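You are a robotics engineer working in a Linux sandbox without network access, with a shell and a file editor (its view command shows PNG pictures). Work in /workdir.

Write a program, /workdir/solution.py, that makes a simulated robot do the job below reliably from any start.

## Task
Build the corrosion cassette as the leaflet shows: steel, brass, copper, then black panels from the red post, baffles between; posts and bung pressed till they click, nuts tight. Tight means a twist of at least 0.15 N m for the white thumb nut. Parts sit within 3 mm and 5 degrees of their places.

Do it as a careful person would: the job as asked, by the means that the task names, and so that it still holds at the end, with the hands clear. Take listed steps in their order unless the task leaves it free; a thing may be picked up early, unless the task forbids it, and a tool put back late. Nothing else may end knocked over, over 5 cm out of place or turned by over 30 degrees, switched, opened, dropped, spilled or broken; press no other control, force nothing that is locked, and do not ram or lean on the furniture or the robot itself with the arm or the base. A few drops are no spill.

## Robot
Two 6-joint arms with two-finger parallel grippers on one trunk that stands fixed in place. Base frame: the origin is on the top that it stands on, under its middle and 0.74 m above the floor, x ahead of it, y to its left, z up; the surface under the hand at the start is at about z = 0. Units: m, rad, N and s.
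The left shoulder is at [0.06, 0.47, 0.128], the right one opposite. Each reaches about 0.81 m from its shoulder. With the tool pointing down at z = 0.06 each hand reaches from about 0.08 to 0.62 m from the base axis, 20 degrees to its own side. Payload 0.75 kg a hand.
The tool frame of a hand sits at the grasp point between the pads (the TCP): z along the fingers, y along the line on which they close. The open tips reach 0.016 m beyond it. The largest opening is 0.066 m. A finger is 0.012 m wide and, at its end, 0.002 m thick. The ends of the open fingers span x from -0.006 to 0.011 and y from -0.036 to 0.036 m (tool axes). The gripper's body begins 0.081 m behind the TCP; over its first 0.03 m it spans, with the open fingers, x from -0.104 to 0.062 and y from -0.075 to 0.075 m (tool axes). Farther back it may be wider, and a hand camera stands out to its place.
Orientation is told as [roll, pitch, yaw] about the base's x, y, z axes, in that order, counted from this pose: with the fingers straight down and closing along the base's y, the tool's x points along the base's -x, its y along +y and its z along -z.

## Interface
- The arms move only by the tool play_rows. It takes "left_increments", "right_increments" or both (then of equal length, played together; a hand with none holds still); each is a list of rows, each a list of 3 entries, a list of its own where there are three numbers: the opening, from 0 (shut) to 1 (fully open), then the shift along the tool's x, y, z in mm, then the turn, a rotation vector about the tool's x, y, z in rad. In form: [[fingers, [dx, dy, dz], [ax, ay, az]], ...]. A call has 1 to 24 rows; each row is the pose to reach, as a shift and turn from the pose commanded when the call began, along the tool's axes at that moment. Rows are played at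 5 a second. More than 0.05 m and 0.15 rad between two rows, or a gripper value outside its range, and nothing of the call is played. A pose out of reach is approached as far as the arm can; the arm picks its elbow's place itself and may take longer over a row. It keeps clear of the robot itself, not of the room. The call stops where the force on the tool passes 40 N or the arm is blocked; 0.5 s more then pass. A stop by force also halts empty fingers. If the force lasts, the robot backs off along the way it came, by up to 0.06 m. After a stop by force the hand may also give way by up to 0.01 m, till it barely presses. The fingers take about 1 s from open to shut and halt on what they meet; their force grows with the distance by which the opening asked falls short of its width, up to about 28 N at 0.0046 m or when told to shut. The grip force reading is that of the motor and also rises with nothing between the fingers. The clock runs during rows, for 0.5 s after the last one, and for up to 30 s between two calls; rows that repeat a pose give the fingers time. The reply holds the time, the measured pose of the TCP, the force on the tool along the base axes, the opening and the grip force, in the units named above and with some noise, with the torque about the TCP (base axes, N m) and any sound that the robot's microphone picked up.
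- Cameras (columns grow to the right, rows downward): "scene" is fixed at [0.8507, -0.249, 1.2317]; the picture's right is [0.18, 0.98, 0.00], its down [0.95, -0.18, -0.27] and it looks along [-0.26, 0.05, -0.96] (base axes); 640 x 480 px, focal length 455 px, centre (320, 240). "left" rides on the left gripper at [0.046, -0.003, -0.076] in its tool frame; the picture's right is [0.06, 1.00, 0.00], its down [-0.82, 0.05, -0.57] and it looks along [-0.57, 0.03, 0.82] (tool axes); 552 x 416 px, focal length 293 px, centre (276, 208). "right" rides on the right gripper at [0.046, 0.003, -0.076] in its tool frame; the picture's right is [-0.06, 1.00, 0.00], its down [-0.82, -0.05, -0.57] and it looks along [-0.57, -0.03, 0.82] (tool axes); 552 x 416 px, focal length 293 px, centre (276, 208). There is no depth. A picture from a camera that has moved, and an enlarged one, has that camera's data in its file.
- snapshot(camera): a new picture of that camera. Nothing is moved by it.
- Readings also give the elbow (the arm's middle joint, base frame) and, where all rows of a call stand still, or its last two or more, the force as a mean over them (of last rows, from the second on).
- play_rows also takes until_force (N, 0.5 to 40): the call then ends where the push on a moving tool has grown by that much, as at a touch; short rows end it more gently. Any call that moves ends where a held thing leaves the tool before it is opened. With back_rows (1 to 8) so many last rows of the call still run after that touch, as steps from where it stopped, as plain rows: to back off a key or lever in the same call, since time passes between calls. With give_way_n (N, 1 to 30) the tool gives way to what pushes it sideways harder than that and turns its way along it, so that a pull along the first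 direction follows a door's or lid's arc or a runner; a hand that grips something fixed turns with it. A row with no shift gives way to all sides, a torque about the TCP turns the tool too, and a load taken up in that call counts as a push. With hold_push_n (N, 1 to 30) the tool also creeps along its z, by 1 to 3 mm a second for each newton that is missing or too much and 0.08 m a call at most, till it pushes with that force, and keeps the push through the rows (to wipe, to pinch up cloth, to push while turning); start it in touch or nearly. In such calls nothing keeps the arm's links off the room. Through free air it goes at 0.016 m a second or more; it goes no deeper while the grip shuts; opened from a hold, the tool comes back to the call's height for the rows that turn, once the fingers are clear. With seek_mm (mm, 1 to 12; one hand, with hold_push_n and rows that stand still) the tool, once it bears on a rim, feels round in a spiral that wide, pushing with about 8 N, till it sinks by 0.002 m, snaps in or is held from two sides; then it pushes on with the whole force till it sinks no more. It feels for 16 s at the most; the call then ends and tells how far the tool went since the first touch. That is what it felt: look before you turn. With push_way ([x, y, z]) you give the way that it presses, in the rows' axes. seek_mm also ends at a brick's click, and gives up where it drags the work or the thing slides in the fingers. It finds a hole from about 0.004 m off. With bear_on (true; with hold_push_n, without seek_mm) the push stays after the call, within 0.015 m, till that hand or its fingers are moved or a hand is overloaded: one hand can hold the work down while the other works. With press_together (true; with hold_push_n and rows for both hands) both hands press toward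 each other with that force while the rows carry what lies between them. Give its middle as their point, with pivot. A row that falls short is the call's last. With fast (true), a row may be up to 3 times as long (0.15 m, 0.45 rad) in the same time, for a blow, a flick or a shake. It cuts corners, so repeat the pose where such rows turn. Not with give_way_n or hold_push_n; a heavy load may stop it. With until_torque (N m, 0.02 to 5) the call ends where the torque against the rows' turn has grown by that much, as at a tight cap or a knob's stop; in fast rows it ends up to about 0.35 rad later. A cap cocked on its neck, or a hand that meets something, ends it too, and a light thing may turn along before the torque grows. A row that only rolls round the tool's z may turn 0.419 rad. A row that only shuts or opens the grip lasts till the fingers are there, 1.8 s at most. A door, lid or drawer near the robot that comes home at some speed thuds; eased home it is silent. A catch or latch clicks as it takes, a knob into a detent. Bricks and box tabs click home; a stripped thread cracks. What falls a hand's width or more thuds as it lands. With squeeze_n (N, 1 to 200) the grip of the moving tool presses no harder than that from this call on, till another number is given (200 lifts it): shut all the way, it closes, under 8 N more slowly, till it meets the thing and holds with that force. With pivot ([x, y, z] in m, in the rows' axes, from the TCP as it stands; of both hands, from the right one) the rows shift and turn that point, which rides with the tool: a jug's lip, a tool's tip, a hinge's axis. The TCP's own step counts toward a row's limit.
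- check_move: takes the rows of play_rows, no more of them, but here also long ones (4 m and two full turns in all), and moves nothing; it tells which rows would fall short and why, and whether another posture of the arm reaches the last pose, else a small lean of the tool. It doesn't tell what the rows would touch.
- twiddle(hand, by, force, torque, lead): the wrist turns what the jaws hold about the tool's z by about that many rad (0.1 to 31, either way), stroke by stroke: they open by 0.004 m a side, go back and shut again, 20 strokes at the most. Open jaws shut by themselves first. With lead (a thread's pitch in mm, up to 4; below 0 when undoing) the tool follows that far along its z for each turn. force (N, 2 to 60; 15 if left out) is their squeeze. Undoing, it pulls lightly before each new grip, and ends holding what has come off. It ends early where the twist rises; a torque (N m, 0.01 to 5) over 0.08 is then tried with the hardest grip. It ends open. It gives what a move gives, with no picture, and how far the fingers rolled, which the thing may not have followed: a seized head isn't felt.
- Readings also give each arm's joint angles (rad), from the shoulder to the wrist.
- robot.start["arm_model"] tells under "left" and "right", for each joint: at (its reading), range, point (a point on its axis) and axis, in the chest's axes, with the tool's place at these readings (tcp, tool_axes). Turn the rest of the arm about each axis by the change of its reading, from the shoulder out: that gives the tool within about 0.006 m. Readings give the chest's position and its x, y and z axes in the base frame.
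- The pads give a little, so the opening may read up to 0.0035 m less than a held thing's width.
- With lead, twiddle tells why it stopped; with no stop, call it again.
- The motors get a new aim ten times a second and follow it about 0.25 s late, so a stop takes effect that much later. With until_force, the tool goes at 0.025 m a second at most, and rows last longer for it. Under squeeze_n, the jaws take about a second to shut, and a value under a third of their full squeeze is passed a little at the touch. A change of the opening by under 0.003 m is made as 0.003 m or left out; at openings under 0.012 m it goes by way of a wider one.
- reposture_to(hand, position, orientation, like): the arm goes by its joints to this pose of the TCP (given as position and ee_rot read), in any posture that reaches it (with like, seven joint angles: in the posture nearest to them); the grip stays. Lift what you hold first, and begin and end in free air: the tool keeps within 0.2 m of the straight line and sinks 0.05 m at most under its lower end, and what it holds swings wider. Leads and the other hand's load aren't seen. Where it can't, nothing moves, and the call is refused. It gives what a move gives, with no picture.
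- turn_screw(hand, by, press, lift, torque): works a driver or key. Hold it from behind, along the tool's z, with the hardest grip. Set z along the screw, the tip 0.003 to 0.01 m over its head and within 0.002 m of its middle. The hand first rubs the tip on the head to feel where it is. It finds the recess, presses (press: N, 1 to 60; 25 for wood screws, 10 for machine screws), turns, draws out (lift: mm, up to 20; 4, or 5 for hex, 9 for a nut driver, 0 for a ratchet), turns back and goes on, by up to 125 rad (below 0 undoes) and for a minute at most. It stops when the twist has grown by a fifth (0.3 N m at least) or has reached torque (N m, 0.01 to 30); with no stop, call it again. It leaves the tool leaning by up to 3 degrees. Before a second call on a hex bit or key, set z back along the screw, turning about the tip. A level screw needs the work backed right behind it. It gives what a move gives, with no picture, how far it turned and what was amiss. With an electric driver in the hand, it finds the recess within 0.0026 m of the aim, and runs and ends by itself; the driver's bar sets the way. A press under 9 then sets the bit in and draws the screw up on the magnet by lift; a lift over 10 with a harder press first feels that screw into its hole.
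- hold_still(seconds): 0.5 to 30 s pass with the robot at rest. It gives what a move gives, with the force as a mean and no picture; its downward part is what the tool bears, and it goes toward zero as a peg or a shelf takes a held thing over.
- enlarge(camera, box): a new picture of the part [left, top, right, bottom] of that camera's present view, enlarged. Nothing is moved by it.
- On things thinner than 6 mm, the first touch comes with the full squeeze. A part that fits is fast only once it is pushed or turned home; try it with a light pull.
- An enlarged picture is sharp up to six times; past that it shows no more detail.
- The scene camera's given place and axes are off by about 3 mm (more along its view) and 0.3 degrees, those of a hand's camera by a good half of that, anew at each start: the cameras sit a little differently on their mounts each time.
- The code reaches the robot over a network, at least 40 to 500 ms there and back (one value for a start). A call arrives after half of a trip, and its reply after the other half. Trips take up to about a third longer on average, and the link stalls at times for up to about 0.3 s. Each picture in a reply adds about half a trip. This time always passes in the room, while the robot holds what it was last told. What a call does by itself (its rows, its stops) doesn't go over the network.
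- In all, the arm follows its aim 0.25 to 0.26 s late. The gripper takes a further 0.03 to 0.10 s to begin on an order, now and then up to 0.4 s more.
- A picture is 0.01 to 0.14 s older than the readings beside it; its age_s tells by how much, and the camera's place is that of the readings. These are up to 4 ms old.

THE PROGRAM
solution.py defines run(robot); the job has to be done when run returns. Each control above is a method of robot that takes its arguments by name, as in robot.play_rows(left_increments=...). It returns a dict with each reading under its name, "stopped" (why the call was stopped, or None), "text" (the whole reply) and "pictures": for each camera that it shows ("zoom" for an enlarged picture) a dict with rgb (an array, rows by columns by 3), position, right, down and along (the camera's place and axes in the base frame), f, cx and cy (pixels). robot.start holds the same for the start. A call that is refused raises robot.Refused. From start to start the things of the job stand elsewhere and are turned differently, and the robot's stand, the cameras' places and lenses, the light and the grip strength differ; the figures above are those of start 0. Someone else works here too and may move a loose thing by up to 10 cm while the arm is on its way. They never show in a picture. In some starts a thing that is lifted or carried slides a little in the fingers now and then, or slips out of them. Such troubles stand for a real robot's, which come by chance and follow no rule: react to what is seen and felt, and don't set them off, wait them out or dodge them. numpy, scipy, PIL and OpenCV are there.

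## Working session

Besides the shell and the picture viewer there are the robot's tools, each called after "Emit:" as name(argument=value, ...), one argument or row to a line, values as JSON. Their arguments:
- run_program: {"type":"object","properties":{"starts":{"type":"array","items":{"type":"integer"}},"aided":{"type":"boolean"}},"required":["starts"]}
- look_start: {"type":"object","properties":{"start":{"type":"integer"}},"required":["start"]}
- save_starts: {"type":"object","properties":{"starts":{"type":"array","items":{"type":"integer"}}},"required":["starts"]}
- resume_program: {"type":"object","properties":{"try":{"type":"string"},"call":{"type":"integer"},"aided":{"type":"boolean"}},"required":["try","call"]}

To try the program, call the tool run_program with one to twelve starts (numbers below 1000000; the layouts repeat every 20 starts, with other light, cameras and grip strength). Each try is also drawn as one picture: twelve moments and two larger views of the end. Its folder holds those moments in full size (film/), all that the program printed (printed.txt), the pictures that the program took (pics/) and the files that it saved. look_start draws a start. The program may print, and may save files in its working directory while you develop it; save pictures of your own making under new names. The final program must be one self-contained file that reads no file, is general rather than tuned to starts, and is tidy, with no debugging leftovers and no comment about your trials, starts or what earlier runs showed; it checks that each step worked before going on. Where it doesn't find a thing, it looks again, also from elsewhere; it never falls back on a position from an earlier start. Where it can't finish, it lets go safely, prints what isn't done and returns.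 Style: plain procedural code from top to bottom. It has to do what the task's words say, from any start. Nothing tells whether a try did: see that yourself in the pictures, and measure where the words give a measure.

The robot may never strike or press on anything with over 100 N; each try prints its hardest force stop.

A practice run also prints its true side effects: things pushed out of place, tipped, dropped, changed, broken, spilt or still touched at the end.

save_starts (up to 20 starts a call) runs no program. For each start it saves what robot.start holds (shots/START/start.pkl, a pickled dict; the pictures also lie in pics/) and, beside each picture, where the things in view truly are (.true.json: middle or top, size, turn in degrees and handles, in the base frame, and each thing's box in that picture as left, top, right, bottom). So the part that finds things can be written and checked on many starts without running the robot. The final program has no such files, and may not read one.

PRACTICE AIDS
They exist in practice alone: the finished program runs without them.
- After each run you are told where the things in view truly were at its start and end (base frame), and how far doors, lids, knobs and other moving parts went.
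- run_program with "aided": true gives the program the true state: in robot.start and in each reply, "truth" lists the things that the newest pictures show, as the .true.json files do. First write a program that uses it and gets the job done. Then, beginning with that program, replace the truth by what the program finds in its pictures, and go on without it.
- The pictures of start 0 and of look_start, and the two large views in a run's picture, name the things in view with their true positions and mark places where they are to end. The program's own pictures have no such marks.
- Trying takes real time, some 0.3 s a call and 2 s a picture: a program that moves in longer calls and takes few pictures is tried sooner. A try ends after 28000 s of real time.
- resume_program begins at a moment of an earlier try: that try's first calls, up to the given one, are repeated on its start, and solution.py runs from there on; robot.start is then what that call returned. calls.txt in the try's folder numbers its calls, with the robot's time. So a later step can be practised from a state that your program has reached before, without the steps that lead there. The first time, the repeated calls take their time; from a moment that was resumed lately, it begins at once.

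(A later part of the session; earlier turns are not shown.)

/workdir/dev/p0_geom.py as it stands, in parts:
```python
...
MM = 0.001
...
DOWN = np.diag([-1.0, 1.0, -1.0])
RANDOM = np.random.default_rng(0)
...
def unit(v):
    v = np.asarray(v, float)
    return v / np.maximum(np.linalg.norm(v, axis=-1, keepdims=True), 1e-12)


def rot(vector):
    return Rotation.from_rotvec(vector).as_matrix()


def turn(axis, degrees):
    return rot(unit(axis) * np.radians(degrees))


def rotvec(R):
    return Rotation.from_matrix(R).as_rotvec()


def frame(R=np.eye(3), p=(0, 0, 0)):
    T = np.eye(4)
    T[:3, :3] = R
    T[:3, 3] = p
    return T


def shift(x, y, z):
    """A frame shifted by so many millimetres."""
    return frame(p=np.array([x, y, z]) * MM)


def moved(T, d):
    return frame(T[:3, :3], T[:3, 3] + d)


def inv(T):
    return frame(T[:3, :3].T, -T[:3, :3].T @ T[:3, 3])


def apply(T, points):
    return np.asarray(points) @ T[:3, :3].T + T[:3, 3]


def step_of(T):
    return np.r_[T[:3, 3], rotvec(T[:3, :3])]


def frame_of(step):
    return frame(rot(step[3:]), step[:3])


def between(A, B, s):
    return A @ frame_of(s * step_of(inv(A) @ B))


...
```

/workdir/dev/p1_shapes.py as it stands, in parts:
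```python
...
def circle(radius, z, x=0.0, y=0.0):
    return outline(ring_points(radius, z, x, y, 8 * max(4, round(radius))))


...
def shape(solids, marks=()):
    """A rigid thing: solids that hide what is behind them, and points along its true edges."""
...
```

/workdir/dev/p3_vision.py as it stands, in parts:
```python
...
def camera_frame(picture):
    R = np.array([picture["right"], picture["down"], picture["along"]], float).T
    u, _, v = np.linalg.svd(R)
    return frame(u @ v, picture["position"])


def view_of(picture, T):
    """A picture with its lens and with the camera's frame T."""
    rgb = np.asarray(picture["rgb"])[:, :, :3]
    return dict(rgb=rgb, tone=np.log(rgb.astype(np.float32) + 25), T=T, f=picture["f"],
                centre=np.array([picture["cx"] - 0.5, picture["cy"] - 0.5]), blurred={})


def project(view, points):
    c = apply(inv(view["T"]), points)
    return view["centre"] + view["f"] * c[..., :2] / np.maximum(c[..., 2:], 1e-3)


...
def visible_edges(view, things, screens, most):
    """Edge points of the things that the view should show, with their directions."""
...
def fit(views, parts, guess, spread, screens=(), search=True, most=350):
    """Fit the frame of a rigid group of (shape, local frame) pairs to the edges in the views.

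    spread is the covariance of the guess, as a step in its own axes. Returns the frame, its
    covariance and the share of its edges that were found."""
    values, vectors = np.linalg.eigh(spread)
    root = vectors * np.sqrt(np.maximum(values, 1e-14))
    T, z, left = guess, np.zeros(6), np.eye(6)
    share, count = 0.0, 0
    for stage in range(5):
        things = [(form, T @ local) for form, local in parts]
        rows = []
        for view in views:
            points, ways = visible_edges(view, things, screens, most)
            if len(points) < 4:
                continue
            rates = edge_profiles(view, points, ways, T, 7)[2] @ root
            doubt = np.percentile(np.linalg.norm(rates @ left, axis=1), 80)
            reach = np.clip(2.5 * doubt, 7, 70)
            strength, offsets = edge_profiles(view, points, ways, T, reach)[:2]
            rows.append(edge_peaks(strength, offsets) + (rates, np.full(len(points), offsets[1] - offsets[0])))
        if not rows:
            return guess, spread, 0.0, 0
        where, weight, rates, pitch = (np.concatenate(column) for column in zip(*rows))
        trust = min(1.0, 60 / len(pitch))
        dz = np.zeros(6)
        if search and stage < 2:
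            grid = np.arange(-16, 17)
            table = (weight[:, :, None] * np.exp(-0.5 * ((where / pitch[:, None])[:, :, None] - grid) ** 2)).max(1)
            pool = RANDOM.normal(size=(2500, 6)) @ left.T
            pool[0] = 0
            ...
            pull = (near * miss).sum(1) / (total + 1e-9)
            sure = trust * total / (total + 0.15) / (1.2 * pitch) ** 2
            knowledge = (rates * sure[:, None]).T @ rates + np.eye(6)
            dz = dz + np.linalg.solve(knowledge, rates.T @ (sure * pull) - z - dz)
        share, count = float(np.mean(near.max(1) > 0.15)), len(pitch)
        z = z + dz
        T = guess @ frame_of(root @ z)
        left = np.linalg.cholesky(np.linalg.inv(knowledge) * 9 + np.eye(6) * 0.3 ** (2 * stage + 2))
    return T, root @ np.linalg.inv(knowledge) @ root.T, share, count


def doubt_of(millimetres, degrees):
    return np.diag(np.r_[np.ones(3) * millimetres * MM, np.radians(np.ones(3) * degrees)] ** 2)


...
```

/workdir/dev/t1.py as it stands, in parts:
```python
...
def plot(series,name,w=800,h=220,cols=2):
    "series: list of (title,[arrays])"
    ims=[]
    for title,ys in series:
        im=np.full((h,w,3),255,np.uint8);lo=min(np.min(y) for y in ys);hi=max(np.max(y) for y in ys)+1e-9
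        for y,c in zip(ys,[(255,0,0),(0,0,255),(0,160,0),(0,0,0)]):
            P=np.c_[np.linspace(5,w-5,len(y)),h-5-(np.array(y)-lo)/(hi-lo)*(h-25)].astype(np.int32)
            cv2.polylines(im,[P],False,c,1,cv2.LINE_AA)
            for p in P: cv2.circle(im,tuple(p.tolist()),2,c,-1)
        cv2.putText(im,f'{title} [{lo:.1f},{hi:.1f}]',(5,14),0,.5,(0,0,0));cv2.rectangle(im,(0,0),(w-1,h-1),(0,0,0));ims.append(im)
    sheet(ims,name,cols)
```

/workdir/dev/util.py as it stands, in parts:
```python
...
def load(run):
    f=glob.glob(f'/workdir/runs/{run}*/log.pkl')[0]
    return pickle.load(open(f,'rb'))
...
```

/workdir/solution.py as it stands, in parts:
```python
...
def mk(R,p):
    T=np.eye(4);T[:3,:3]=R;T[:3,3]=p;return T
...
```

View /workdir/pics/a.png

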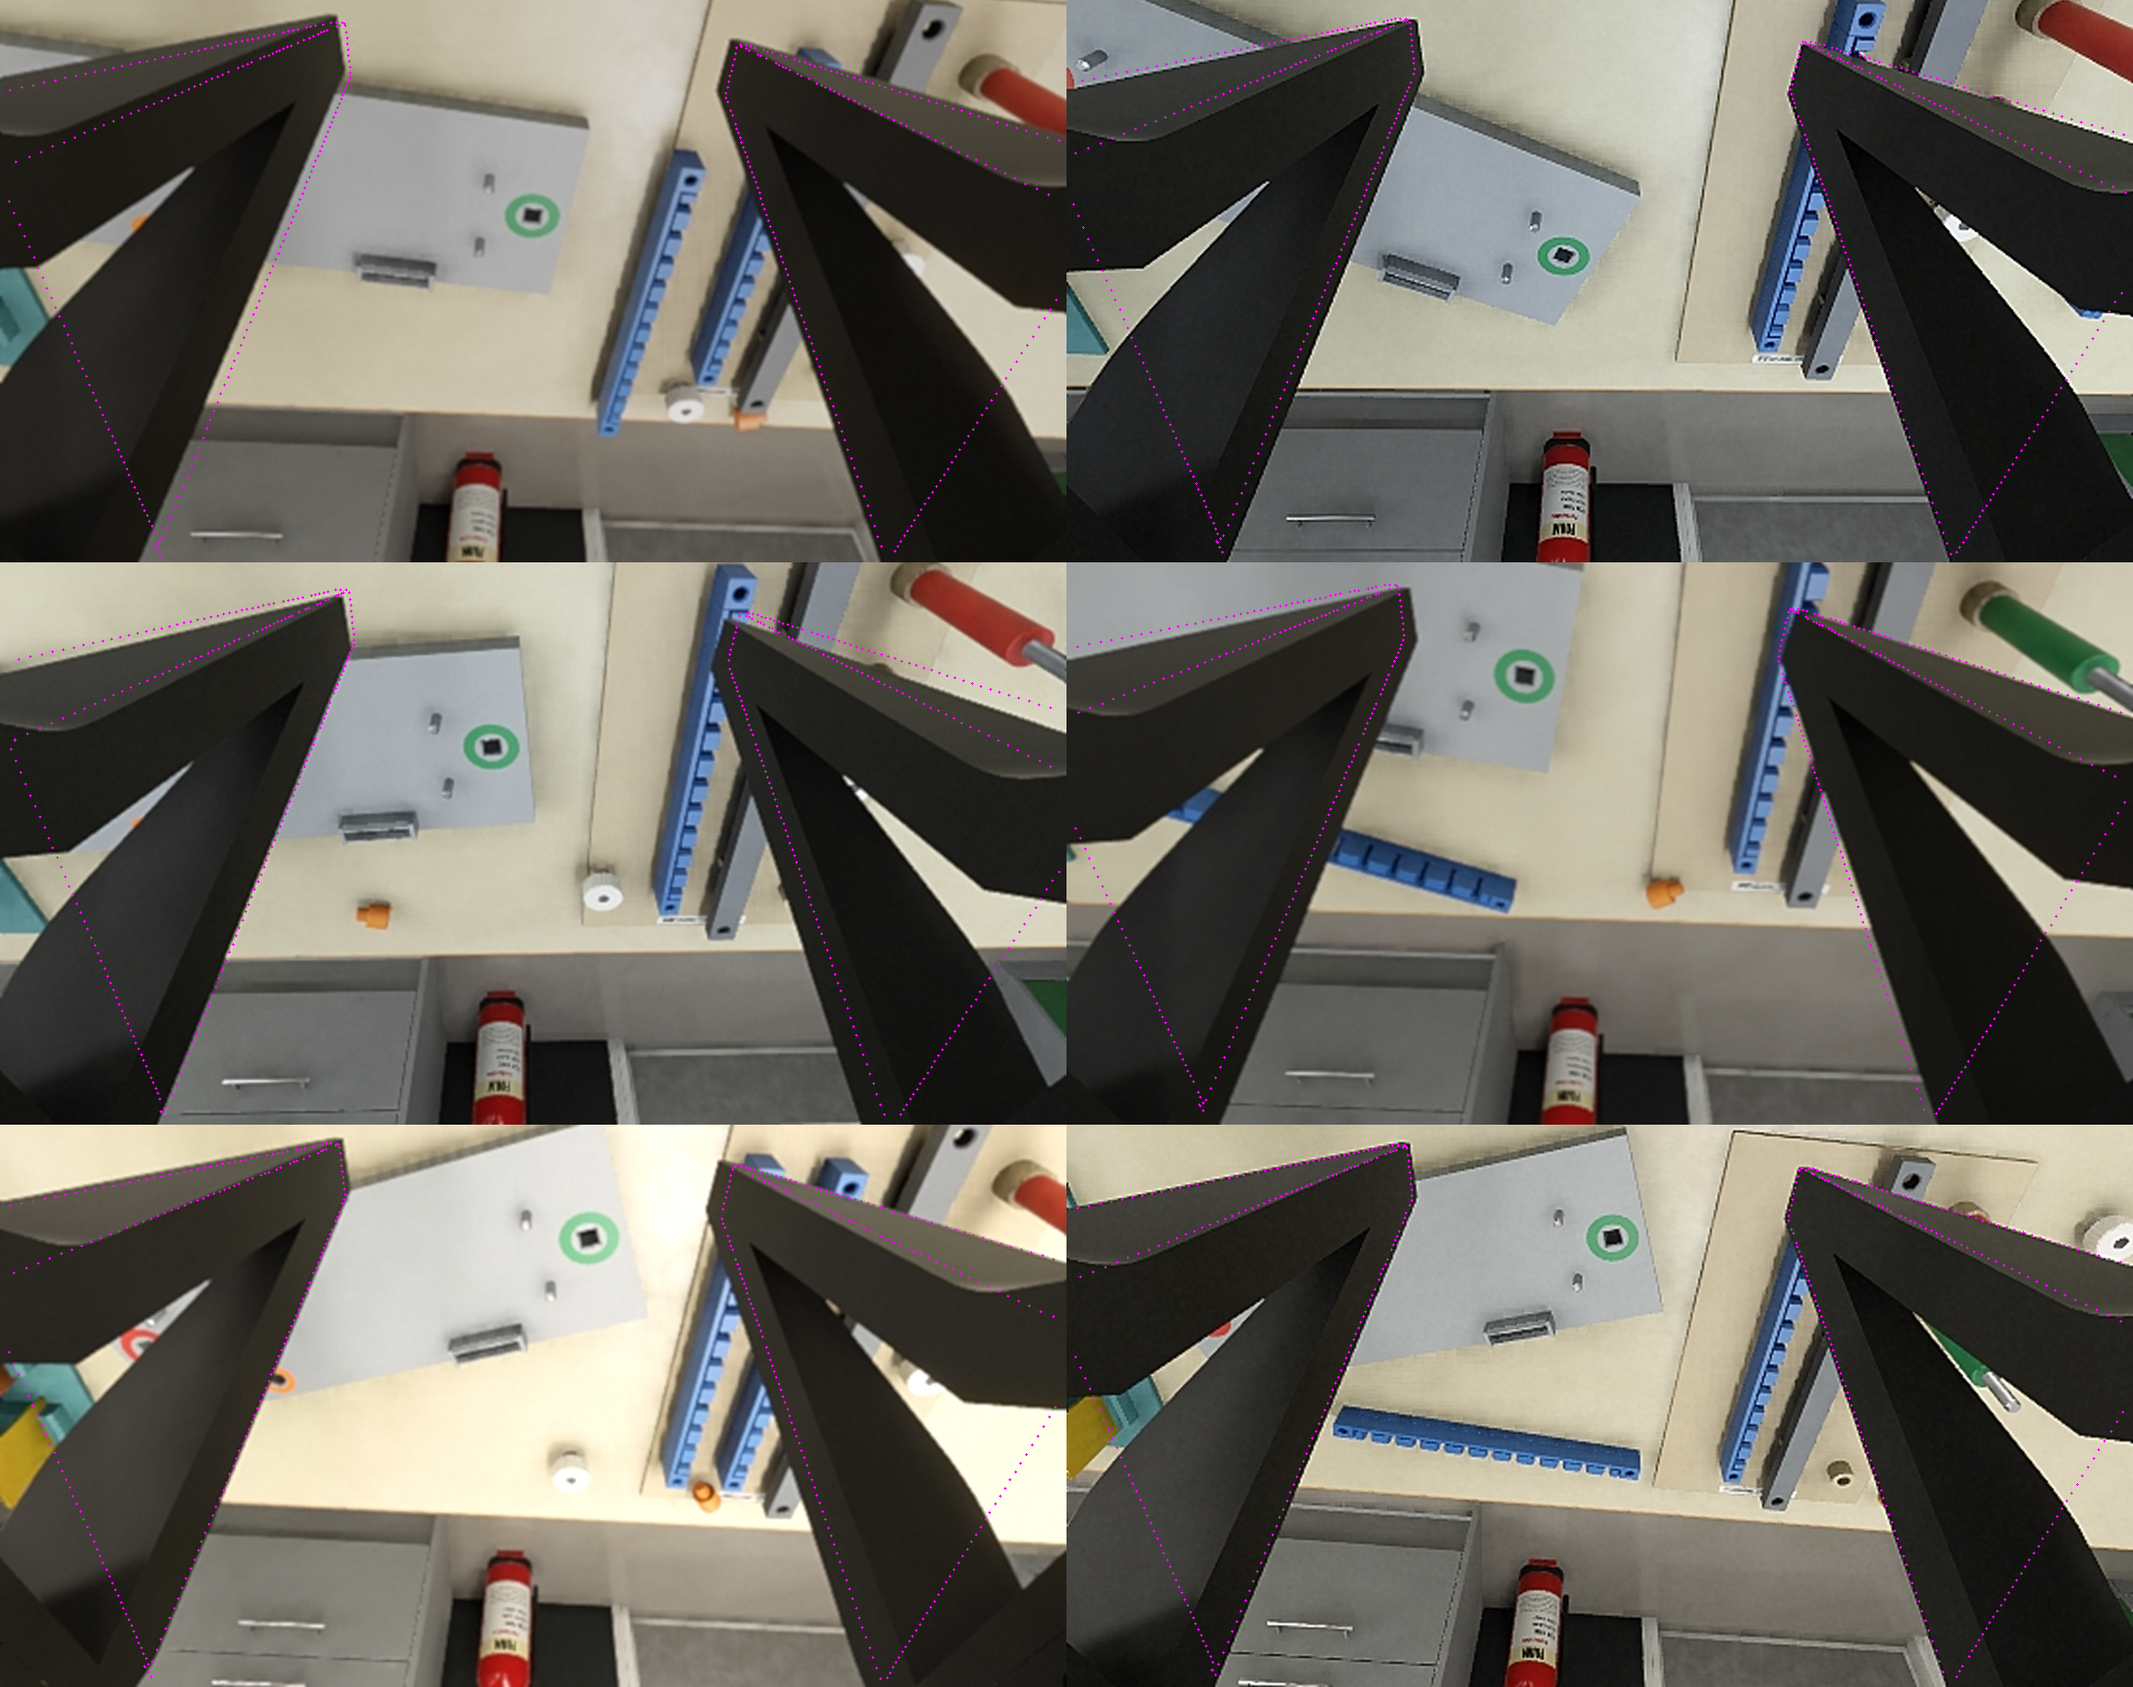

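```bash
cd /workdir/dev; python3 - <<'EOF'
s=open('p0_geom.py').read()
a=s.index('def frame(R=');b=s.index('def step_of')
s=s[:a]+'''def frame(R=np.eye(3), p=(0, 0, 0)):
    T = np.zeros(np.broadcast_shapes(np.shape(R)[:-2], np.shape(p)[:-1]) + (4, 4))
    T[..., :3, :3], T[..., :3, 3], T[..., 3, 3] = R, p, 1
    return T


def shift(x, y, z):
    """A frame shifted by so many millimetres."""
    return frame(p=np.array([x, y, z]) * MM)


def moved(T, d):
    return frame(T[..., :3, :3], T[..., :3, 3] + d)


def inv(T):
    back = np.swapaxes(T[..., :3, :3], -1, -2)
    return frame(back, -(back @ T[..., :3, 3:])[..., 0])


def apply(T, points):
    """Points carried by one frame, or by each of a stack of frames."""
    if T.ndim == 2:
        return np.asarray(points) @ T[:3, :3].T + T[:3, 3]
    return points @ np.swapaxes(T[..., :3, :3], -1, -2) + T[..., None, :3, 3]


def adjoint(T):
    """Takes a small step in the axes of T to a motion of the whole room."""
    R = T[:3, :3]
    return np.block([[R, np.cross(np.eye(3), T[:3, 3]) @ R], [np.zeros((3, 3)), R]])


'''+s[b:]
open('p0_geom.py','w').write(s)

s=open('p3_vision.py').read()
s=s.replace('''    spread is the covariance of the guess, as a step in its own axes. Returns the frame, its
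    covariance and the share of its edges that were found."""
    values, vectors = np.linalg.eigh(spread)
    root = vectors * np.sqrt(np.maximum(values, 1e-14))''','''    spread is the covariance of the guess, as a step in its own axes. Returns the frame, the
    information that the edges gave, the share of them that was found and their number."""
    values, vectors = np.linalg.eigh(spread)
    root = vectors * np.sqrt(np.maximum(values, 1e-12))''')
s=s.replace('return guess, spread, 0.0, 0','return guess, np.zeros((6, 6)), 0.0, 0')
s=s.replace('''    return T, root @ np.linalg.inv(knowledge) @ root.T, share, count''','''    back = np.linalg.inv(root)
    return T, back.T @ (knowledge - np.eye(6)) @ back, share, count''')
s=s[:s.index('\n\ndef doubt_of')]+'\n'
open('p3_vision.py','w').write(s.rstrip()+'\n')
EOF
cat > p4_state.py <<'EOF'


# ---------------------------------------------------------------- the arms

HANDS = ("left", "right")
OTHER = {"left": "right", "right": "left"}
SIDE = {"left": 1, "right": -1}
UPPER, FORE, TOOL, CRANK = 0.3059, 0.300, 0.1997, 0.1963
LOWEST = np.array([-2.6, -1.2, 0.33, -2.8, 0.3, -2.93])
HIGHEST = np.array([2.6, 1.36, 2.7, 2.8, 2.1, 2.93])
ARM = {}
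LINK = {}


def about(axis, angles):
    c, s = np.cos(angles)[..., None, None], np.sin(angles)[..., None, None]
    return c * np.eye(3) + s * np.cross(np.eye(3), axis) + (1 - c) * np.outer(axis, axis)


def chain(hand, q):
    """For joint angles q (waist, shoulder, elbow, forearm, wrist, roll): tool frame, elbow, wrist and axes."""
    q = np.asarray(q, float)
    waist = about(Z, q[..., 0])
    upper = waist @ about(Y, q[..., 1])
    fore = upper @ about(Y, q[..., 2]) @ about(Z, q[..., 3])
    tool = fore @ about(Y, q[..., 4]) @ about(Z, q[..., 5])
    elbow = ARM[hand]["shoulder"] + UPPER * upper[..., 2]
    wrist = elbow + FORE * fore[..., 2]
    axes = (waist[..., 2], waist[..., 1], waist[..., 1], fore[..., 2], fore[..., 1], tool[..., 2])
    return frame(tool, wrist + TOOL * tool[..., 2]), elbow, wrist, axes


def tool_at(hand, q):
    return chain(hand, q)[0]


def joint_motions(hand, q):
    """The motion of the tool for a unit turn of each joint."""
    _, elbow, wrist, axes = chain(hand, q)
    points = 2 * [ARM[hand]["shoulder"]] + [elbow] + 3 * [wrist]
    return np.array([np.r_[np.cross(p, a), a] for p, a in zip(points, axes)]).T


def joints_for(hand, T):
    """Joint angles for one tool frame or a stack of them; out of reach, the elbow comes out straight."""
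    w = T[..., :3, 3] - TOOL * T[..., :3, 2] - ARM[hand]["shoulder"]
    waist = np.arctan2(w[..., 1], w[..., 0])
    bend = np.arccos(np.clip(((w ** 2).sum(-1) - UPPER ** 2 - FORE ** 2) / (2 * UPPER * FORE), -1, 1))
    lean = np.arctan2(np.hypot(w[..., 0], w[..., 1]), w[..., 2])
    lean = lean - np.arctan2(FORE * np.sin(bend), UPPER + FORE * np.cos(bend))
    M = about(Y, -lean - bend) @ about(Z, -waist) @ T[..., :3, :3]
    return np.stack([waist, lean, bend, np.arctan2(M[..., 1, 2], M[..., 0, 2]), np.arccos(np.clip(M[..., 2, 2], -1, 1)),
                     np.arctan2(M[..., 2, 1], -M[..., 2, 0])], -1)


def leeway(q):
    """How far the nearest joint is from the end of its useful range."""
    return np.minimum(q - LOWEST, HIGHEST - q).min(-1)


def take_readings(reply):
    """Keep a reply, and the joint angles that agree best with its joint and pose readings."""
    LINK["reply"] = reply
    for hand in HANDS:
        r, sign = reply[hand + "_joint angles"], -SIDE[hand]
        q = np.array([sign * r[0], r[1] + CRANK, r[3] - CRANK, sign * r[4], r[5], sign * r[6]])
        read = frame(Rotation.from_euler("xyz", reply[hand + "_ee_rot"]).as_matrix() @ DOWN, reply[hand + "_position"])
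        T, weights = tool_at(hand, q), np.array([10, 10, 10, 1, 1, 1])
        J = weights[:, None] * (adjoint(inv(T)) @ joint_motions(hand, q))
        q = q + np.linalg.solve(J.T @ J + np.eye(6), J.T @ (weights * step_of(inv(T) @ read)))
        ARM[hand].update(q=q, read=read, width=reply[hand + "_width"])


# ---------------------------------------------------------------- belief: one Kalman filter over all frames

NODES = {}
BELIEF = dict(P=np.zeros((0, 0)))


def doubt(millimetres, degrees):
    return np.diag(np.r_[np.ones(3) * millimetres * MM, np.radians(np.ones(3) * degrees)] ** 2)


def upright_doubt(T, millimetres, degrees):
    """A doubt that is given along the room's axes, as a step in the axes of T."""
    back = np.kron(np.eye(2), T[:3, :3].T)
    return back @ doubt(np.array(millimetres), np.array(degrees)) @ back.T


FLEX = doubt(1.0, 0.3)


def set_node(name, T, spread, parent=None, **more):
    """Begin anew with a frame of which nothing else is known."""
    if name not in NODES:
        size = len(BELIEF["P"])
        BELIEF["P"] = np.pad(BELIEF["P"], (0, 6))
        NODES[name] = dict(at=slice(size, size + 6))
    node, P = NODES[name], BELIEF["P"]
    node.update(T=T, parent=parent, **more)
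    P[node["at"]], P[:, node["at"]] = 0, 0
    P[node["at"], node["at"]] = spread


def loosen(name, spread):
    BELIEF["P"][NODES[name]["at"], NODES[name]["at"]] += spread


def joints(hand):
    """The joint angles as they truly are."""
    return ARM[hand]["q"] + NODES[hand + " joints"]["offsets"]


def where(name):
    if name is None:
        return np.eye(4)
    node = NODES[name]
    return (tool_at(name, joints(name)) if name in HANDS else where(node["parent"])) @ node["T"]


def sway(name):
    """How a frame moves in the room with each entry of the belief."""
    if name is None:
        return np.zeros((6, len(BELIEF["P"])))
    J = sway(NODES[name]["parent"])
    J[:, NODES[name]["at"]] += adjoint(where(name))
    if name in HANDS:
        J[:, NODES[name + " joints"]["at"]] += joint_motions(name, joints(name))
    return J


def sway_against(name, other):
    return adjoint(inv(where(name))) @ (sway(name) - sway(other))


def spread_against(name, other):
    H = sway_against(name, other)
    return H @ BELIEF["P"] @ H.T


def learn(H, information, pull):
    """Take in a measurement of H times the belief, given by its information matrix and vector."""
    P = BELIEF["P"]
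    gain = P @ H.T @ np.linalg.inv(np.eye(len(H)) + information @ H @ P @ H.T)
    change = gain @ pull
    P = P - gain @ information @ H @ P
    BELIEF["P"] = (P + P.T) / 2
    for node in NODES.values():
        if "offsets" in node:
            node["offsets"] = node["offsets"] + change[node["at"]]
        else:
            node["T"] = node["T"] @ frame_of(change[node["at"]])


def assume(name, other, T, spread):
    """Take in that a frame stands at T against another, within the given spread."""
    information = np.linalg.inv(spread)
    learn(sway_against(name, other), information, information @ step_of(inv(where(name)) @ where(other) @ T))


def attach(name, parent):
    """From now on a frame rides with another one (or with the room)."""
    node, H, P = NODES[name], sway_against(name, parent), BELIEF["P"]
    node.update(T=inv(where(parent)) @ where(name), parent=parent)
    P[node["at"]] = H @ P
    P[:, node["at"]] = P @ H.T


def forget_flex(hand, before):
    """What the arm bends beyond its joint offsets holds only near one posture."""
    step = step_of(inv(before) @ ARM[hand]["read"])
    keep = np.exp(-(np.linalg.norm(step[:3]) / 0.5 + np.linalg.norm(step[3:]) / 2.0))
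    node, P = NODES[hand], BELIEF["P"]
    node["T"] = frame_of(keep * step_of(node["T"]))
    P[node["at"]] *= keep
    P[:, node["at"]] *= keep
    loosen(hand, (1 - keep ** 2) * FLEX)


def call(control, **arguments):
    reply = getattr(LINK["robot"], control)(**arguments)
    if "left_position" in reply:
        before = {hand: ARM[hand]["read"] for hand in HANDS}
        take_readings(reply)
        for hand in HANDS:
            forget_flex(hand, before[hand])
    return reply


def begin(robot):
    start = robot.start
    LINK["robot"] = robot
    NODES.clear()
    BELIEF["P"] = np.zeros((0, 0))
    for hand in HANDS:
        ARM[hand] = dict(shoulder=np.add(start["arm_model"][hand]["point"][1], start["chest position"]),
                         sag=np.zeros(6), opening=start[hand + "_width"], holds=None)
    take_readings(start)
    set_node("scene lens", camera_frame(start["pictures"]["scene"]), doubt([3, 3, 5], 0.3))
    for hand in HANDS:
        ARM[hand]["aim"] = ARM[hand]["q"].copy()
        set_node(hand + " joints", None, np.diag(np.radians([1.2, 0.6, 0.6, 3, 3, 3]) ** 2), offsets=np.zeros(6))
        set_node(hand, np.eye(4), FLEX)
        set_node(hand + " lens", inv(ARM[hand]["read"]) @ camera_frame(start["pictures"][hand]), doubt(1.7, 0.25), hand)
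EOF
cat > p5_rows.py <<'EOF'


# ---------------------------------------------------------------- moving along given joint angles

FULL_OPENING = 0.066
FRICTION = np.array([2.2, 10.0, 5.0, 2.2, 2.5, 2.2]) * 1e-3


def joints_to(hand, T):
    """The true joint angles that bring the true tool to T."""
    return joints_for(hand, T @ inv(NODES[hand]["T"]))


def play(hand, path, free=True, **options):
    """Play one row for each set of true joint angles, aiming past the joints' friction and sag.

    In free air, the sag is learnt from where the arm comes to rest. Returns why the call stopped, if it did."""
    arm = ARM[hand]
    for first in range(0, len(path), 24):
        goals = np.array(path[first:first + 24]) - NODES[hand + " joints"]["offsets"]
        began, at = arm["q"], arm["q"].copy()
        lead = np.clip(arm["aim"] - arm["sag"] - at, -FRICTION, FRICTION)
        back, rows = inv(tool_at(hand, arm["aim"])), []
        for goal in goals:
            moving = np.abs(goal - at) > 0.4e-3
            lead = np.where(moving, np.sign(goal - at) * FRICTION, lead)
            at = np.where(moving, goal, at)
            aim = goal + lead + arm["sag"]
            step = step_of(back @ tool_at(hand, aim))
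            rows.append([float(arm["opening"] / FULL_OPENING), (step[:3] / MM).tolist(), step[3:].tolist()])
        reply = call("play_rows", **{hand + "_increments": rows}, **options)
        if reply["stopped"]:
            arm["aim"] = arm["q"] + arm["sag"]
            return reply["stopped"]
        arm["aim"] = aim
        if free:
            lag = aim - arm["q"] - arm["sag"]
            slid = np.abs(arm["q"] - began) > 2e-3
            arm["sag"] = arm["sag"] + np.where(slid, 0.8 * (lag - lead), 0.8 * (lag - np.clip(lag, -FRICTION, FRICTION))
                                               + 0.4 * (goal - arm["q"]))
    return None


def in_rows(hand, corners, pace=1.0):
    """Joint angles for rows along straight joint-space lines through the corners, eased at both ends."""
    fine = np.concatenate([np.linspace(a, b, 60, endpoint=False) for a, b in zip(corners, corners[1:])] + [corners[-1:]])
    tools = tool_at(hand, fine)
    shifts = np.linalg.norm(np.diff(tools[:, :3, 3], axis=0), axis=1) / 0.034
    turns = np.linalg.norm(rotvec(np.swapaxes(tools[:-1, :3, :3], 1, 2) @ tools[1:, :3, :3]), axis=1) / 0.105
    effort = np.r_[0, np.cumsum(np.maximum(np.maximum(shifts, turns), np.abs(np.diff(fine, axis=0)).max(1) / 0.14))] / pace
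    count = int(np.ceil(effort[-1])) + 2
    steps = np.minimum(1, np.minimum(np.arange(1, count + 1), np.arange(count, 0, -1)) / 2.5 + 0.1)
    marks = np.cumsum(steps) / steps.sum() * effort[-1]
    return np.stack([np.interp(marks, effort, column) for column in fine.T], 1)


def line_to(hand, T, step=0.012):
    """Joint angles for rows along a straight line from where the tool is."""
    here = where(hand)
    way = step_of(inv(here) @ T)
    count = int(max(np.linalg.norm(way[:3]) / step, np.linalg.norm(way[3:]) / 0.08)) + 1
    return joints_to(hand, np.array([between(here, T, (k + 1) / count) for k in range(count)]))


def miss_of(hand, T):
    step = step_of(inv(where(hand)) @ T)
    return max(np.linalg.norm(step[:3]), 0.08 * np.linalg.norm(step[3:]))


def settle(hand, T, within=0.6 * MM, tries=6):
    """Go straight to T in free air and correct until the readings agree."""
    for _ in range(tries):
        if miss_of(hand, T) < within:
            break
        path = line_to(hand, T)
        play(hand, np.r_[path, path[-1:]])
    return miss_of(hand, T)


def set_fingers(hand, opening, **options):
    ARM[hand]["opening"] = float(np.clip(opening, 0, FULL_OPENING))
    row = [ARM[hand]["opening"] / FULL_OPENING, [0, 0, 0], [0, 0, 0]]
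    return call("play_rows", **{hand + "_increments": [row] * 3}, **options)
EOF
cat > dbg.py <<'EOF'


# ---- dev logging
import pickle, time, copy
LOG=[]
_call=call
def call(control,**a):
    r=_call(control,**a)
    e=dict(name=control,tag=LINK.get('tag'),args=a,r={k:v for k,v in r.items() if k!='pictures'},n=len(LOG),last={k:v for k,v in LINK['reply'].items() if k not in('pictures','text','truth')})
    e['pics']={k:{**p,'rgb':cv2.imencode('.jpg',p['rgb'][:,:,::-1],[1,96])[1]} for k,p in r.get('pictures',{}).items()} or None
    e['arm']={h:{k:copy.copy(ARM[h][k]) for k in('q','aim','sag','opening')} for h in HANDS}
    e['where']={k:where(k) for k in NODES if 'joints' not in k}
    LOG.append(e);return r
def save(): pickle.dump(dict(log=LOG,start=LINK['robot'].start),open('log.pkl','wb'))
def tag(t): LINK['tag']=t
EOF
cat > e5.py <<'EOF'

def goto(h,T):
    q=joints_to(h,T);print(np.round(q,2),round(float(leeway(q)),2))
    play(h,in_rows(h,np.array([joints(h),q])));print('miss',round(miss_of(h,T)*1000,1),round(settle(h,T)*1000,2))
def run(robot):
    begin(robot)
    try:
        S=where('scene lens')
        goto('left',frame(turn(Z,10)@DOWN,(.38,.5,.2)))
        h='right'
        c=np.array([.55,-.33,.22]);view=unit(c-S[:3,3])
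        z=unit(np.cross(view,np.cross([0.3,1,0],view)))
        goto(h,frame(DOWN,(.45,-.4,.25)))
        for k,roll in enumerate((0,90,-90,170)):
            R=np.c_[view,np.cross(z,view),z]
            R=R@turn(Z,roll+180)
            T=frame(R,c+.1*z)
            if leeway(joints_for(h,T))<0: print('skip',joints_for(h,T));continue
            goto(h,T)
            for w in((.066,.004) if k<2 else(.066,)):
                set_fingers(h,w)
                v=view_of(robot.start['pictures']['scene'],S);u=project(v,c);r=v['f']*.17/np.linalg.norm(c-S[:3,3])
                call('enlarge',camera='scene',box=[int(x) for x in(u[0]-r,u[1]-.75*r,u[0]+r,u[1]+.75*r)])
        set_fingers(h,.066)
        for i in range(25):
            T=frame(rot(RANDOM.normal(size=3)*.02)@turn(Y,-20)@DOWN,np.array([.6,-.25,.15])+RANDOM.normal(size=3)*.006)
            if i==0: goto(h,T);continue
            o=[]
            for k in range(4):
                settle(h,T,0,1);o.append(round(miss_of(h,T)*1000,1))
            print(o,end=' ')
        print(ARM[h]['sag'])
    finally: save()
EOF
cat > mk.sh <<'EOF'
#!/bin/bash
# usage: mk.sh extra files...  -> ../solution.py
cd /workdir/dev; cat $(ls p[0-9]*.py) "$@" > ../solution.py; python3 -m pyflakes ../solution.py 2>/dev/null | head; python3 -c "import ast;ast.parse(open('../solution.py').read())"
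EOF
chmod +x mk.sh; ./mk.sh dbg.py e5.py
python3 - <<'EOF'
import pickle,types
exec(open('/workdir/solution.py').read())
r=types.SimpleNamespace(start=pickle.load(open('/workdir/shots/9/start.pkl','rb')))
begin(r)
for h in HANDS:
    print(ARM[h]['q'],joints_for(h,ARM[h]['read']),step_of(inv(where(h))@ARM[h]['read'])*1000)
    print(np.sqrt(np.diag(spread_against(h,None)))*1000)
S=where('scene lens');c=np.array([.55,-.33,.22]);view=unit(c-S[:3,3]);z=unit(np.cross(view,np.cross([0.3,1,0],view)))
for roll in(0,90,-90,170):
    R=np.c_[view,np.cross(z,view),z]@turn(Z,roll+180);print(np.round(joints_for('right',frame(R,c+.1*z)),2))
EOF
```

```text
[-0.89968714  0.44446554  1.09062231 -0.00167328  1.61875744 -0.89485912] [-0.8994519   0.4443461   1.09080643 -0.00201323  1.61831245 -0.89449959] [-0.05320312 -0.01344164  0.00388366  0.51124374  0.02882897  0.14041482]
[12.69567311 12.02611786  5.560198   53.85166718 53.39505742 56.69088506]
[-8.00903520e-01  2.28032854e-01  1.40648732e+00 -6.17148332e-04
  1.53510123e+00 -7.95848845e-01] [-8.01216394e-01  2.27233002e-01  1.40763535e+00 -2.88412024e-04
  1.53359201e+00 -7.96021284e-01] [ 0.04244232 -0.0251327   0.05579836  0.59363866 -1.05305962  0.15214021]
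[11.94078538 11.89369873  5.0115221  53.66002522 53.61645162 56.66364331]
[0.1  0.7  1.23 1.27 1.2  1.64]
[ 0.1   0.7   1.23  1.27  1.2  -3.07]
[0.1  0.7  1.23 1.27 1.2  0.07]
[ 0.1   0.7   1.23  1.27  1.2  -1.67]
```

```bash
cd /workdir/dev; sed -i 's/(0,90,-90,170)/(0,-90,180,105)/' e5.py; ./mk.sh dbg.py e5.py
```

```text
(no output)
```

Emit:
run_program(
  starts=[9],
)

```text
start 9: the program ran to its end; ended at 176 s after 142 calls; force stops 0; side effects: none; picture: runs/008_start9/film.png
truly, at the start (base frame, m): cassette base middle [0.483, -0.016, 0.016], turned 90.0 degrees; slotted rail middle [0.515, 0.232, 0.017], turned 180.0 degrees; slotted rail middle [0.515, 0.274, 0.017], turned 180.0 degrees; steel panel middle [0.55, -0.279, 0.036], turned 90.0 degrees; steel panel middle [0.625, -0.321, 0.036], turned 90.0 degrees; white baffle middle [0.475, -0.363, 0.036], turned 90.0 degrees; brass panel middle [0.625, -0.237, 0.036], turned 90.0 degrees; brass panel middle [0.475, -0.321, 0.036], turned 90.0 degrees; white baffle middle [0.55, -0.363, 0.036], turned 90.0 degrees; copper panel middle [0.625, -0.363, 0.036], turned 90.0 degrees; copper panel middle [0.55, -0.237, 0.036], turned 90.0 degrees; white baffle middle [0.475, -0.279, 0.036], turned 90.0 degrees; anodised panel middle [0.625, -0.279, 0.036], turned 90.0 degrees; anodised panel middle [0.55, -0.321, 0.036], turned 90.0 degrees; keeper bar middle [0.516, 0.32, 0.02], turned 180.0 degrees; purple lot tag middle [0.398, -0.27, 0.027], turned 90.0 degrees
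truly, at the end (base frame, m): cassette base middle [0.483, -0.016, 0.016], turned 90.0 degrees; slotted rail middle [0.515, 0.232, 0.017], turned 180.0 degrees; slotted rail middle [0.515, 0.274, 0.017], turned 180.0 degrees; steel panel middle [0.55, -0.279, 0.036], turned 90.0 degrees; steel panel middle [0.625, -0.321, 0.036], turned 90.0 degrees; white baffle middle [0.475, -0.363, 0.036], turned 90.0 degrees; brass panel middle [0.625, -0.237, 0.036], turned 90.0 degrees; brass panel middle [0.475, -0.321, 0.036], turned 90.0 degrees; white baffle middle [0.55, -0.363, 0.036], turned 90.0 degrees; copper panel middle [0.625, -0.363, 0.036], turned 90.0 degrees; copper panel middle [0.55, -0.237, 0.036], turned 90.0 degrees; white baffle middle [0.475, -0.279, 0.036], turned 90.0 degrees; anodised panel middle [0.625, -0.279, 0.036], turned 90.0 degrees; anodised panel middle [0.55, -0.321, 0.036], turned 90.0 degrees; keeper bar middle [0.516, 0.32, 0.02], turned 180.0 degrees; purple lot tag middle [0.398, -0.27, 0.027], turned 90.0 degrees
[ 0.09  0.08  1.61  0.    1.46 -0.08] 0.64
miss 2.1 1.22
[0.18 0.33 1.14 0.   1.68 0.18] 0.42
miss 6.0 0.38
[0.1  0.7  1.23 1.27 1.2  1.64] 0.66
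miss 5.0 2.29
[0.1  0.7  1.23 1.27 1.2  0.07] 0.66
miss 3.0 0.52
[ 0.1   0.7   1.23  1.27  1.2  -1.5 ] 0.66
miss 0.8 0.55
[ 0.1   0.7   1.23  1.27  1.2  -2.81] 0.12
miss 0.7 0.43
[ 0.43  0.8   0.78 -0.15  1.24  0.44] 0.45
miss 3.3 0.55
[np.float64(3.4), np.float64(3.3), np.float64(2.1), np.float64(1.7)] [np.float64(5.3), np.float64(1.1), np.float64(5.1), np.float64(1.6)] [np.float64(5.8), np.float64(1.2), np.float64(2.9), np.float64(3.5)] [np.float64(1.6), np.float64(0.9), np.float64(2.0), np.float64(2.0)] [np.float64(0.9), np.float64(1.6), np.float64(2.6), np.float64(3.0)] [np.float64(2.9), np.float64(1.4), np.float64(1.7), np.float64(3.0)] [np.float64(0.9), np.float64(3.6), np.float64(2.1), np.float64(0.9)] [np.float64(6.6), np.float64(2.6), np.float64(2.2), np.float64(3.3)] [np.float64(4.4), np.float64(2.0), np.float64(1.6), np.float64(2.7)] [np.float64(4.9), np.float64(1.2), np.float64(2.1), np.float64(2.3)] [np.float64(6.3), np.float64(3.6), np.float64(3.6), np.float64(2.0)] [np.float64(3.8), np.float64(2.0), np.float64(1.9), np.float64(1.4)] [np.float64(5.6), np.float64(1.6), np.float64(1.5), np.float64(0.9)] [np.float64(2.5), np.float64(2.6), np.float64(2.9), np.float64(0.4)] [np.float64(0.8), np.float64(0.8), np.float64(1.5), np.float64(2.4)] [np.float64(3.7), np.float64(2.5), np.float64(2.4), np.float64(1.2)] [np.float64(2.4), np.float64(0.9), np.float64(0.7), np.float64(2.3)] [np.float64(2.6), np.float64(1.3), np.float64(2.6), np.float64(1.5)] [np.float64(1.4), np.float64(0.3), np.float64(0.7), np.float64(1.2)] [np.float64(3.2), np.float64(0.7), np.float64(2.1), np.float64(3.1)] [np.float64(2.1), np.float64(0.9), np.float64(0.8), np.float64(0.6)] [np.float64(0.6), np.float64(0.4), np.float64(0.3), np.float64(0.9)] [np.float64(4.9), np.float64(1.5), np.float64(1.4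), np.float64(2.0)] [np.float64(2.2), np.float64(1.4), np.float64(1.5), np.float64(2.1)] [-0.00529502 -0.01344546 -0.01183145  0.02094303  0.00272187 -0.00496009]
```

```bash
cd /workdir/dev; cat > u.py <<'EOF'
import glob,pickle,types,sys
from PIL import Image
for _f in sorted(glob.glob('/workdir/dev/p[0-9]*.py')): exec(compile(open(_f).read(),_f,'exec'))
np.set_printoptions(linewidth=200,suppress=True,precision=2)
def load(run):
    f=sorted(glob.glob(f'/workdir/runs/{run}*/log.pkl'))[0]
    D=pickle.load(open(f,'rb'));begin(types.SimpleNamespace(start=D['start']));return D['log']
def pic(e):
    p=dict(list(e['pics'].values())[0])
    if p['rgb'].ndim<3: p['rgb']=cv2.imdecode(p['rgb'],1)[:,:,::-1].copy()
    return p
def vw(e): return view_of(pic(e),e['where'][e['args']['camera']+' lens'])
def sheet(ims,name='a',cols=3,scale=1):
    ims=[cv2.resize(i,None,fx=scale,fy=scale,interpolation=cv2.INTER_AREA if scale<1 else cv2.INTER_CUBIC) if scale!=1 else i for i in ims]
    h=max(i.shape[0] for i in ims);w=max(i.shape[1] for i in ims)
    W=np.zeros((h*((len(ims)+cols-1)//cols),w*cols,3),np.uint8)
    for k,i in enumerate(ims):
        W[h*(k//cols):h*(k//cols)+i.shape[0],w*(k%cols):w*(k%cols)+i.shape[1]]=i
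    Image.fromarray(W).save('/workdir/pics/'+name+'.png')
def overlay(view,things,screens=(),scale=1,col=(255,0,255),im=None):
    if im is None: im=cv2.resize(view['rgb'],None,fx=scale,fy=scale,interpolation=cv2.INTER_CUBIC).copy()
    pts,_=visible_edges(view,things,screens,4000)
    for u in project(view,pts):
        cv2.circle(im,tuple(np.rint((u+0.5)*scale-0.5).astype(int).tolist()),0 if scale<2 else 1,col,-1)
    return im
def label(im,t):
    im=np.ascontiguousarray(im);cv2.putText(im,str(t),(4,16),0,.5,(0,0,0),3);cv2.putText(im,str(t),(4,16),0,.5,(255,255,0),1);return im
def plot(series,name='a',w=700,h=200,cols=2):
    ims=[]
    for title,ys in series:
        im=np.full((h,w,3),255,np.uint8);lo=min(np.min(y) for y in ys);hi=max(np.max(y) for y in ys)+1e-9
        for y,c in zip(ys,[(255,0,0),(0,0,255),(0,160,0),(0,0,0)]):
            P=np.c_[np.linspace(5,w-5,len(y)),h-5-(np.array(y)-lo)/(hi-lo)*(h-25)].astype(np.int32)
            cv2.polylines(im,[P],False,c,1,cv2.LINE_AA)
            for p in P: cv2.circle(im,tuple(p.tolist()),2,c,-1)
        cv2.putText(im,f'{title} [{lo:.1f},{hi:.1f}]',(5,14),0,.5,(0,0,0));cv2.rectangle(im,(0,0),(w-1,h-1),(0,0,0));ims.append(im)
    sheet(ims,name,cols)
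def scatter(series,name='a',w=420,h=300,cols=3):
    ims=[]
    for title,x,y in series:
        im=np.full((h,w,3),255,np.uint8);x=np.array(x);y=np.array(y)
        for a,b in zip(x,y): cv2.circle(im,(int(5+(a-x.min())/(np.ptp(x)+1e-9)*(w-10)),int(h-5-(b-y.min())/(np.ptp(y)+1e-9)*(h-25))),2,(200,0,0),-1)
        cv2.putText(im,f'{title} x[{x.min():.1f},{x.max():.1f}] y[{y.min():.1f},{y.max():.1f}]',(5,14),0,.45,(0,0,0));cv2.rectangle(im,(0,0),(w-1,h-1),(0,0,0));ims.append(im)
    sheet(ims,name,cols)
def shot(i): 
    s=pickle.load(open(f'/workdir/shots/{i}/start.pkl','rb'));begin(types.SimpleNamespace(start=s));return s
EOF
python3 - <<'EOF'
exec(open('u.py').read())
L=load('008')
ims=[]
for e in L:
    if e['pics']:
        v=vw(e);T=e['where']['right'];w=e['last']['right_width']
        im=(255*(v['rgb']/255.)**.55).astype(np.uint8)
        side=abs(T[:3,0]@v['T'][:3,2])>.7
        for a in range(-100,101,20):
            for P in ([[(0,a,20),(0,a,-220)],[(0,-100,a-100),(0,100,a-100)]] if side else [[(a,0,20),(a,0,-220)],[(-100,0,a-100),(100,0,a-100)]]):
                u=project(v,apply(T,np.array(P)*MM)).astype(int);cv2.line(im,tuple(u[0].tolist()),tuple(u[1].tolist()),(255,0,0) if a in(0,100) else (0,200,255),1)
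        u=project(v,apply(T,np.array([(0,100,0) if side else(100,0,0)])*MM)).astype(int)[0];cv2.putText(im,'+y' if side else '+x',tuple(u.tolist()),0,.6,(255,0,0),2)
        ims.append(im)
sheet(ims,'a',3)
P=[e for e in L if e['name']=='play_rows' and 'right_increments' in e['args']][-97:]
q=np.array([e['arm']['right']['q'] for e in P]);c=np.array([e['arm']['right']['aim'] for e in P])
scatter([(f'j{j} dq vs cmd-q',np.diff(q[:,j])*1e3,(c-q)[1:,j]*1e3) for j in range(6)],'b')
EOF
```

```text
(no output)
```

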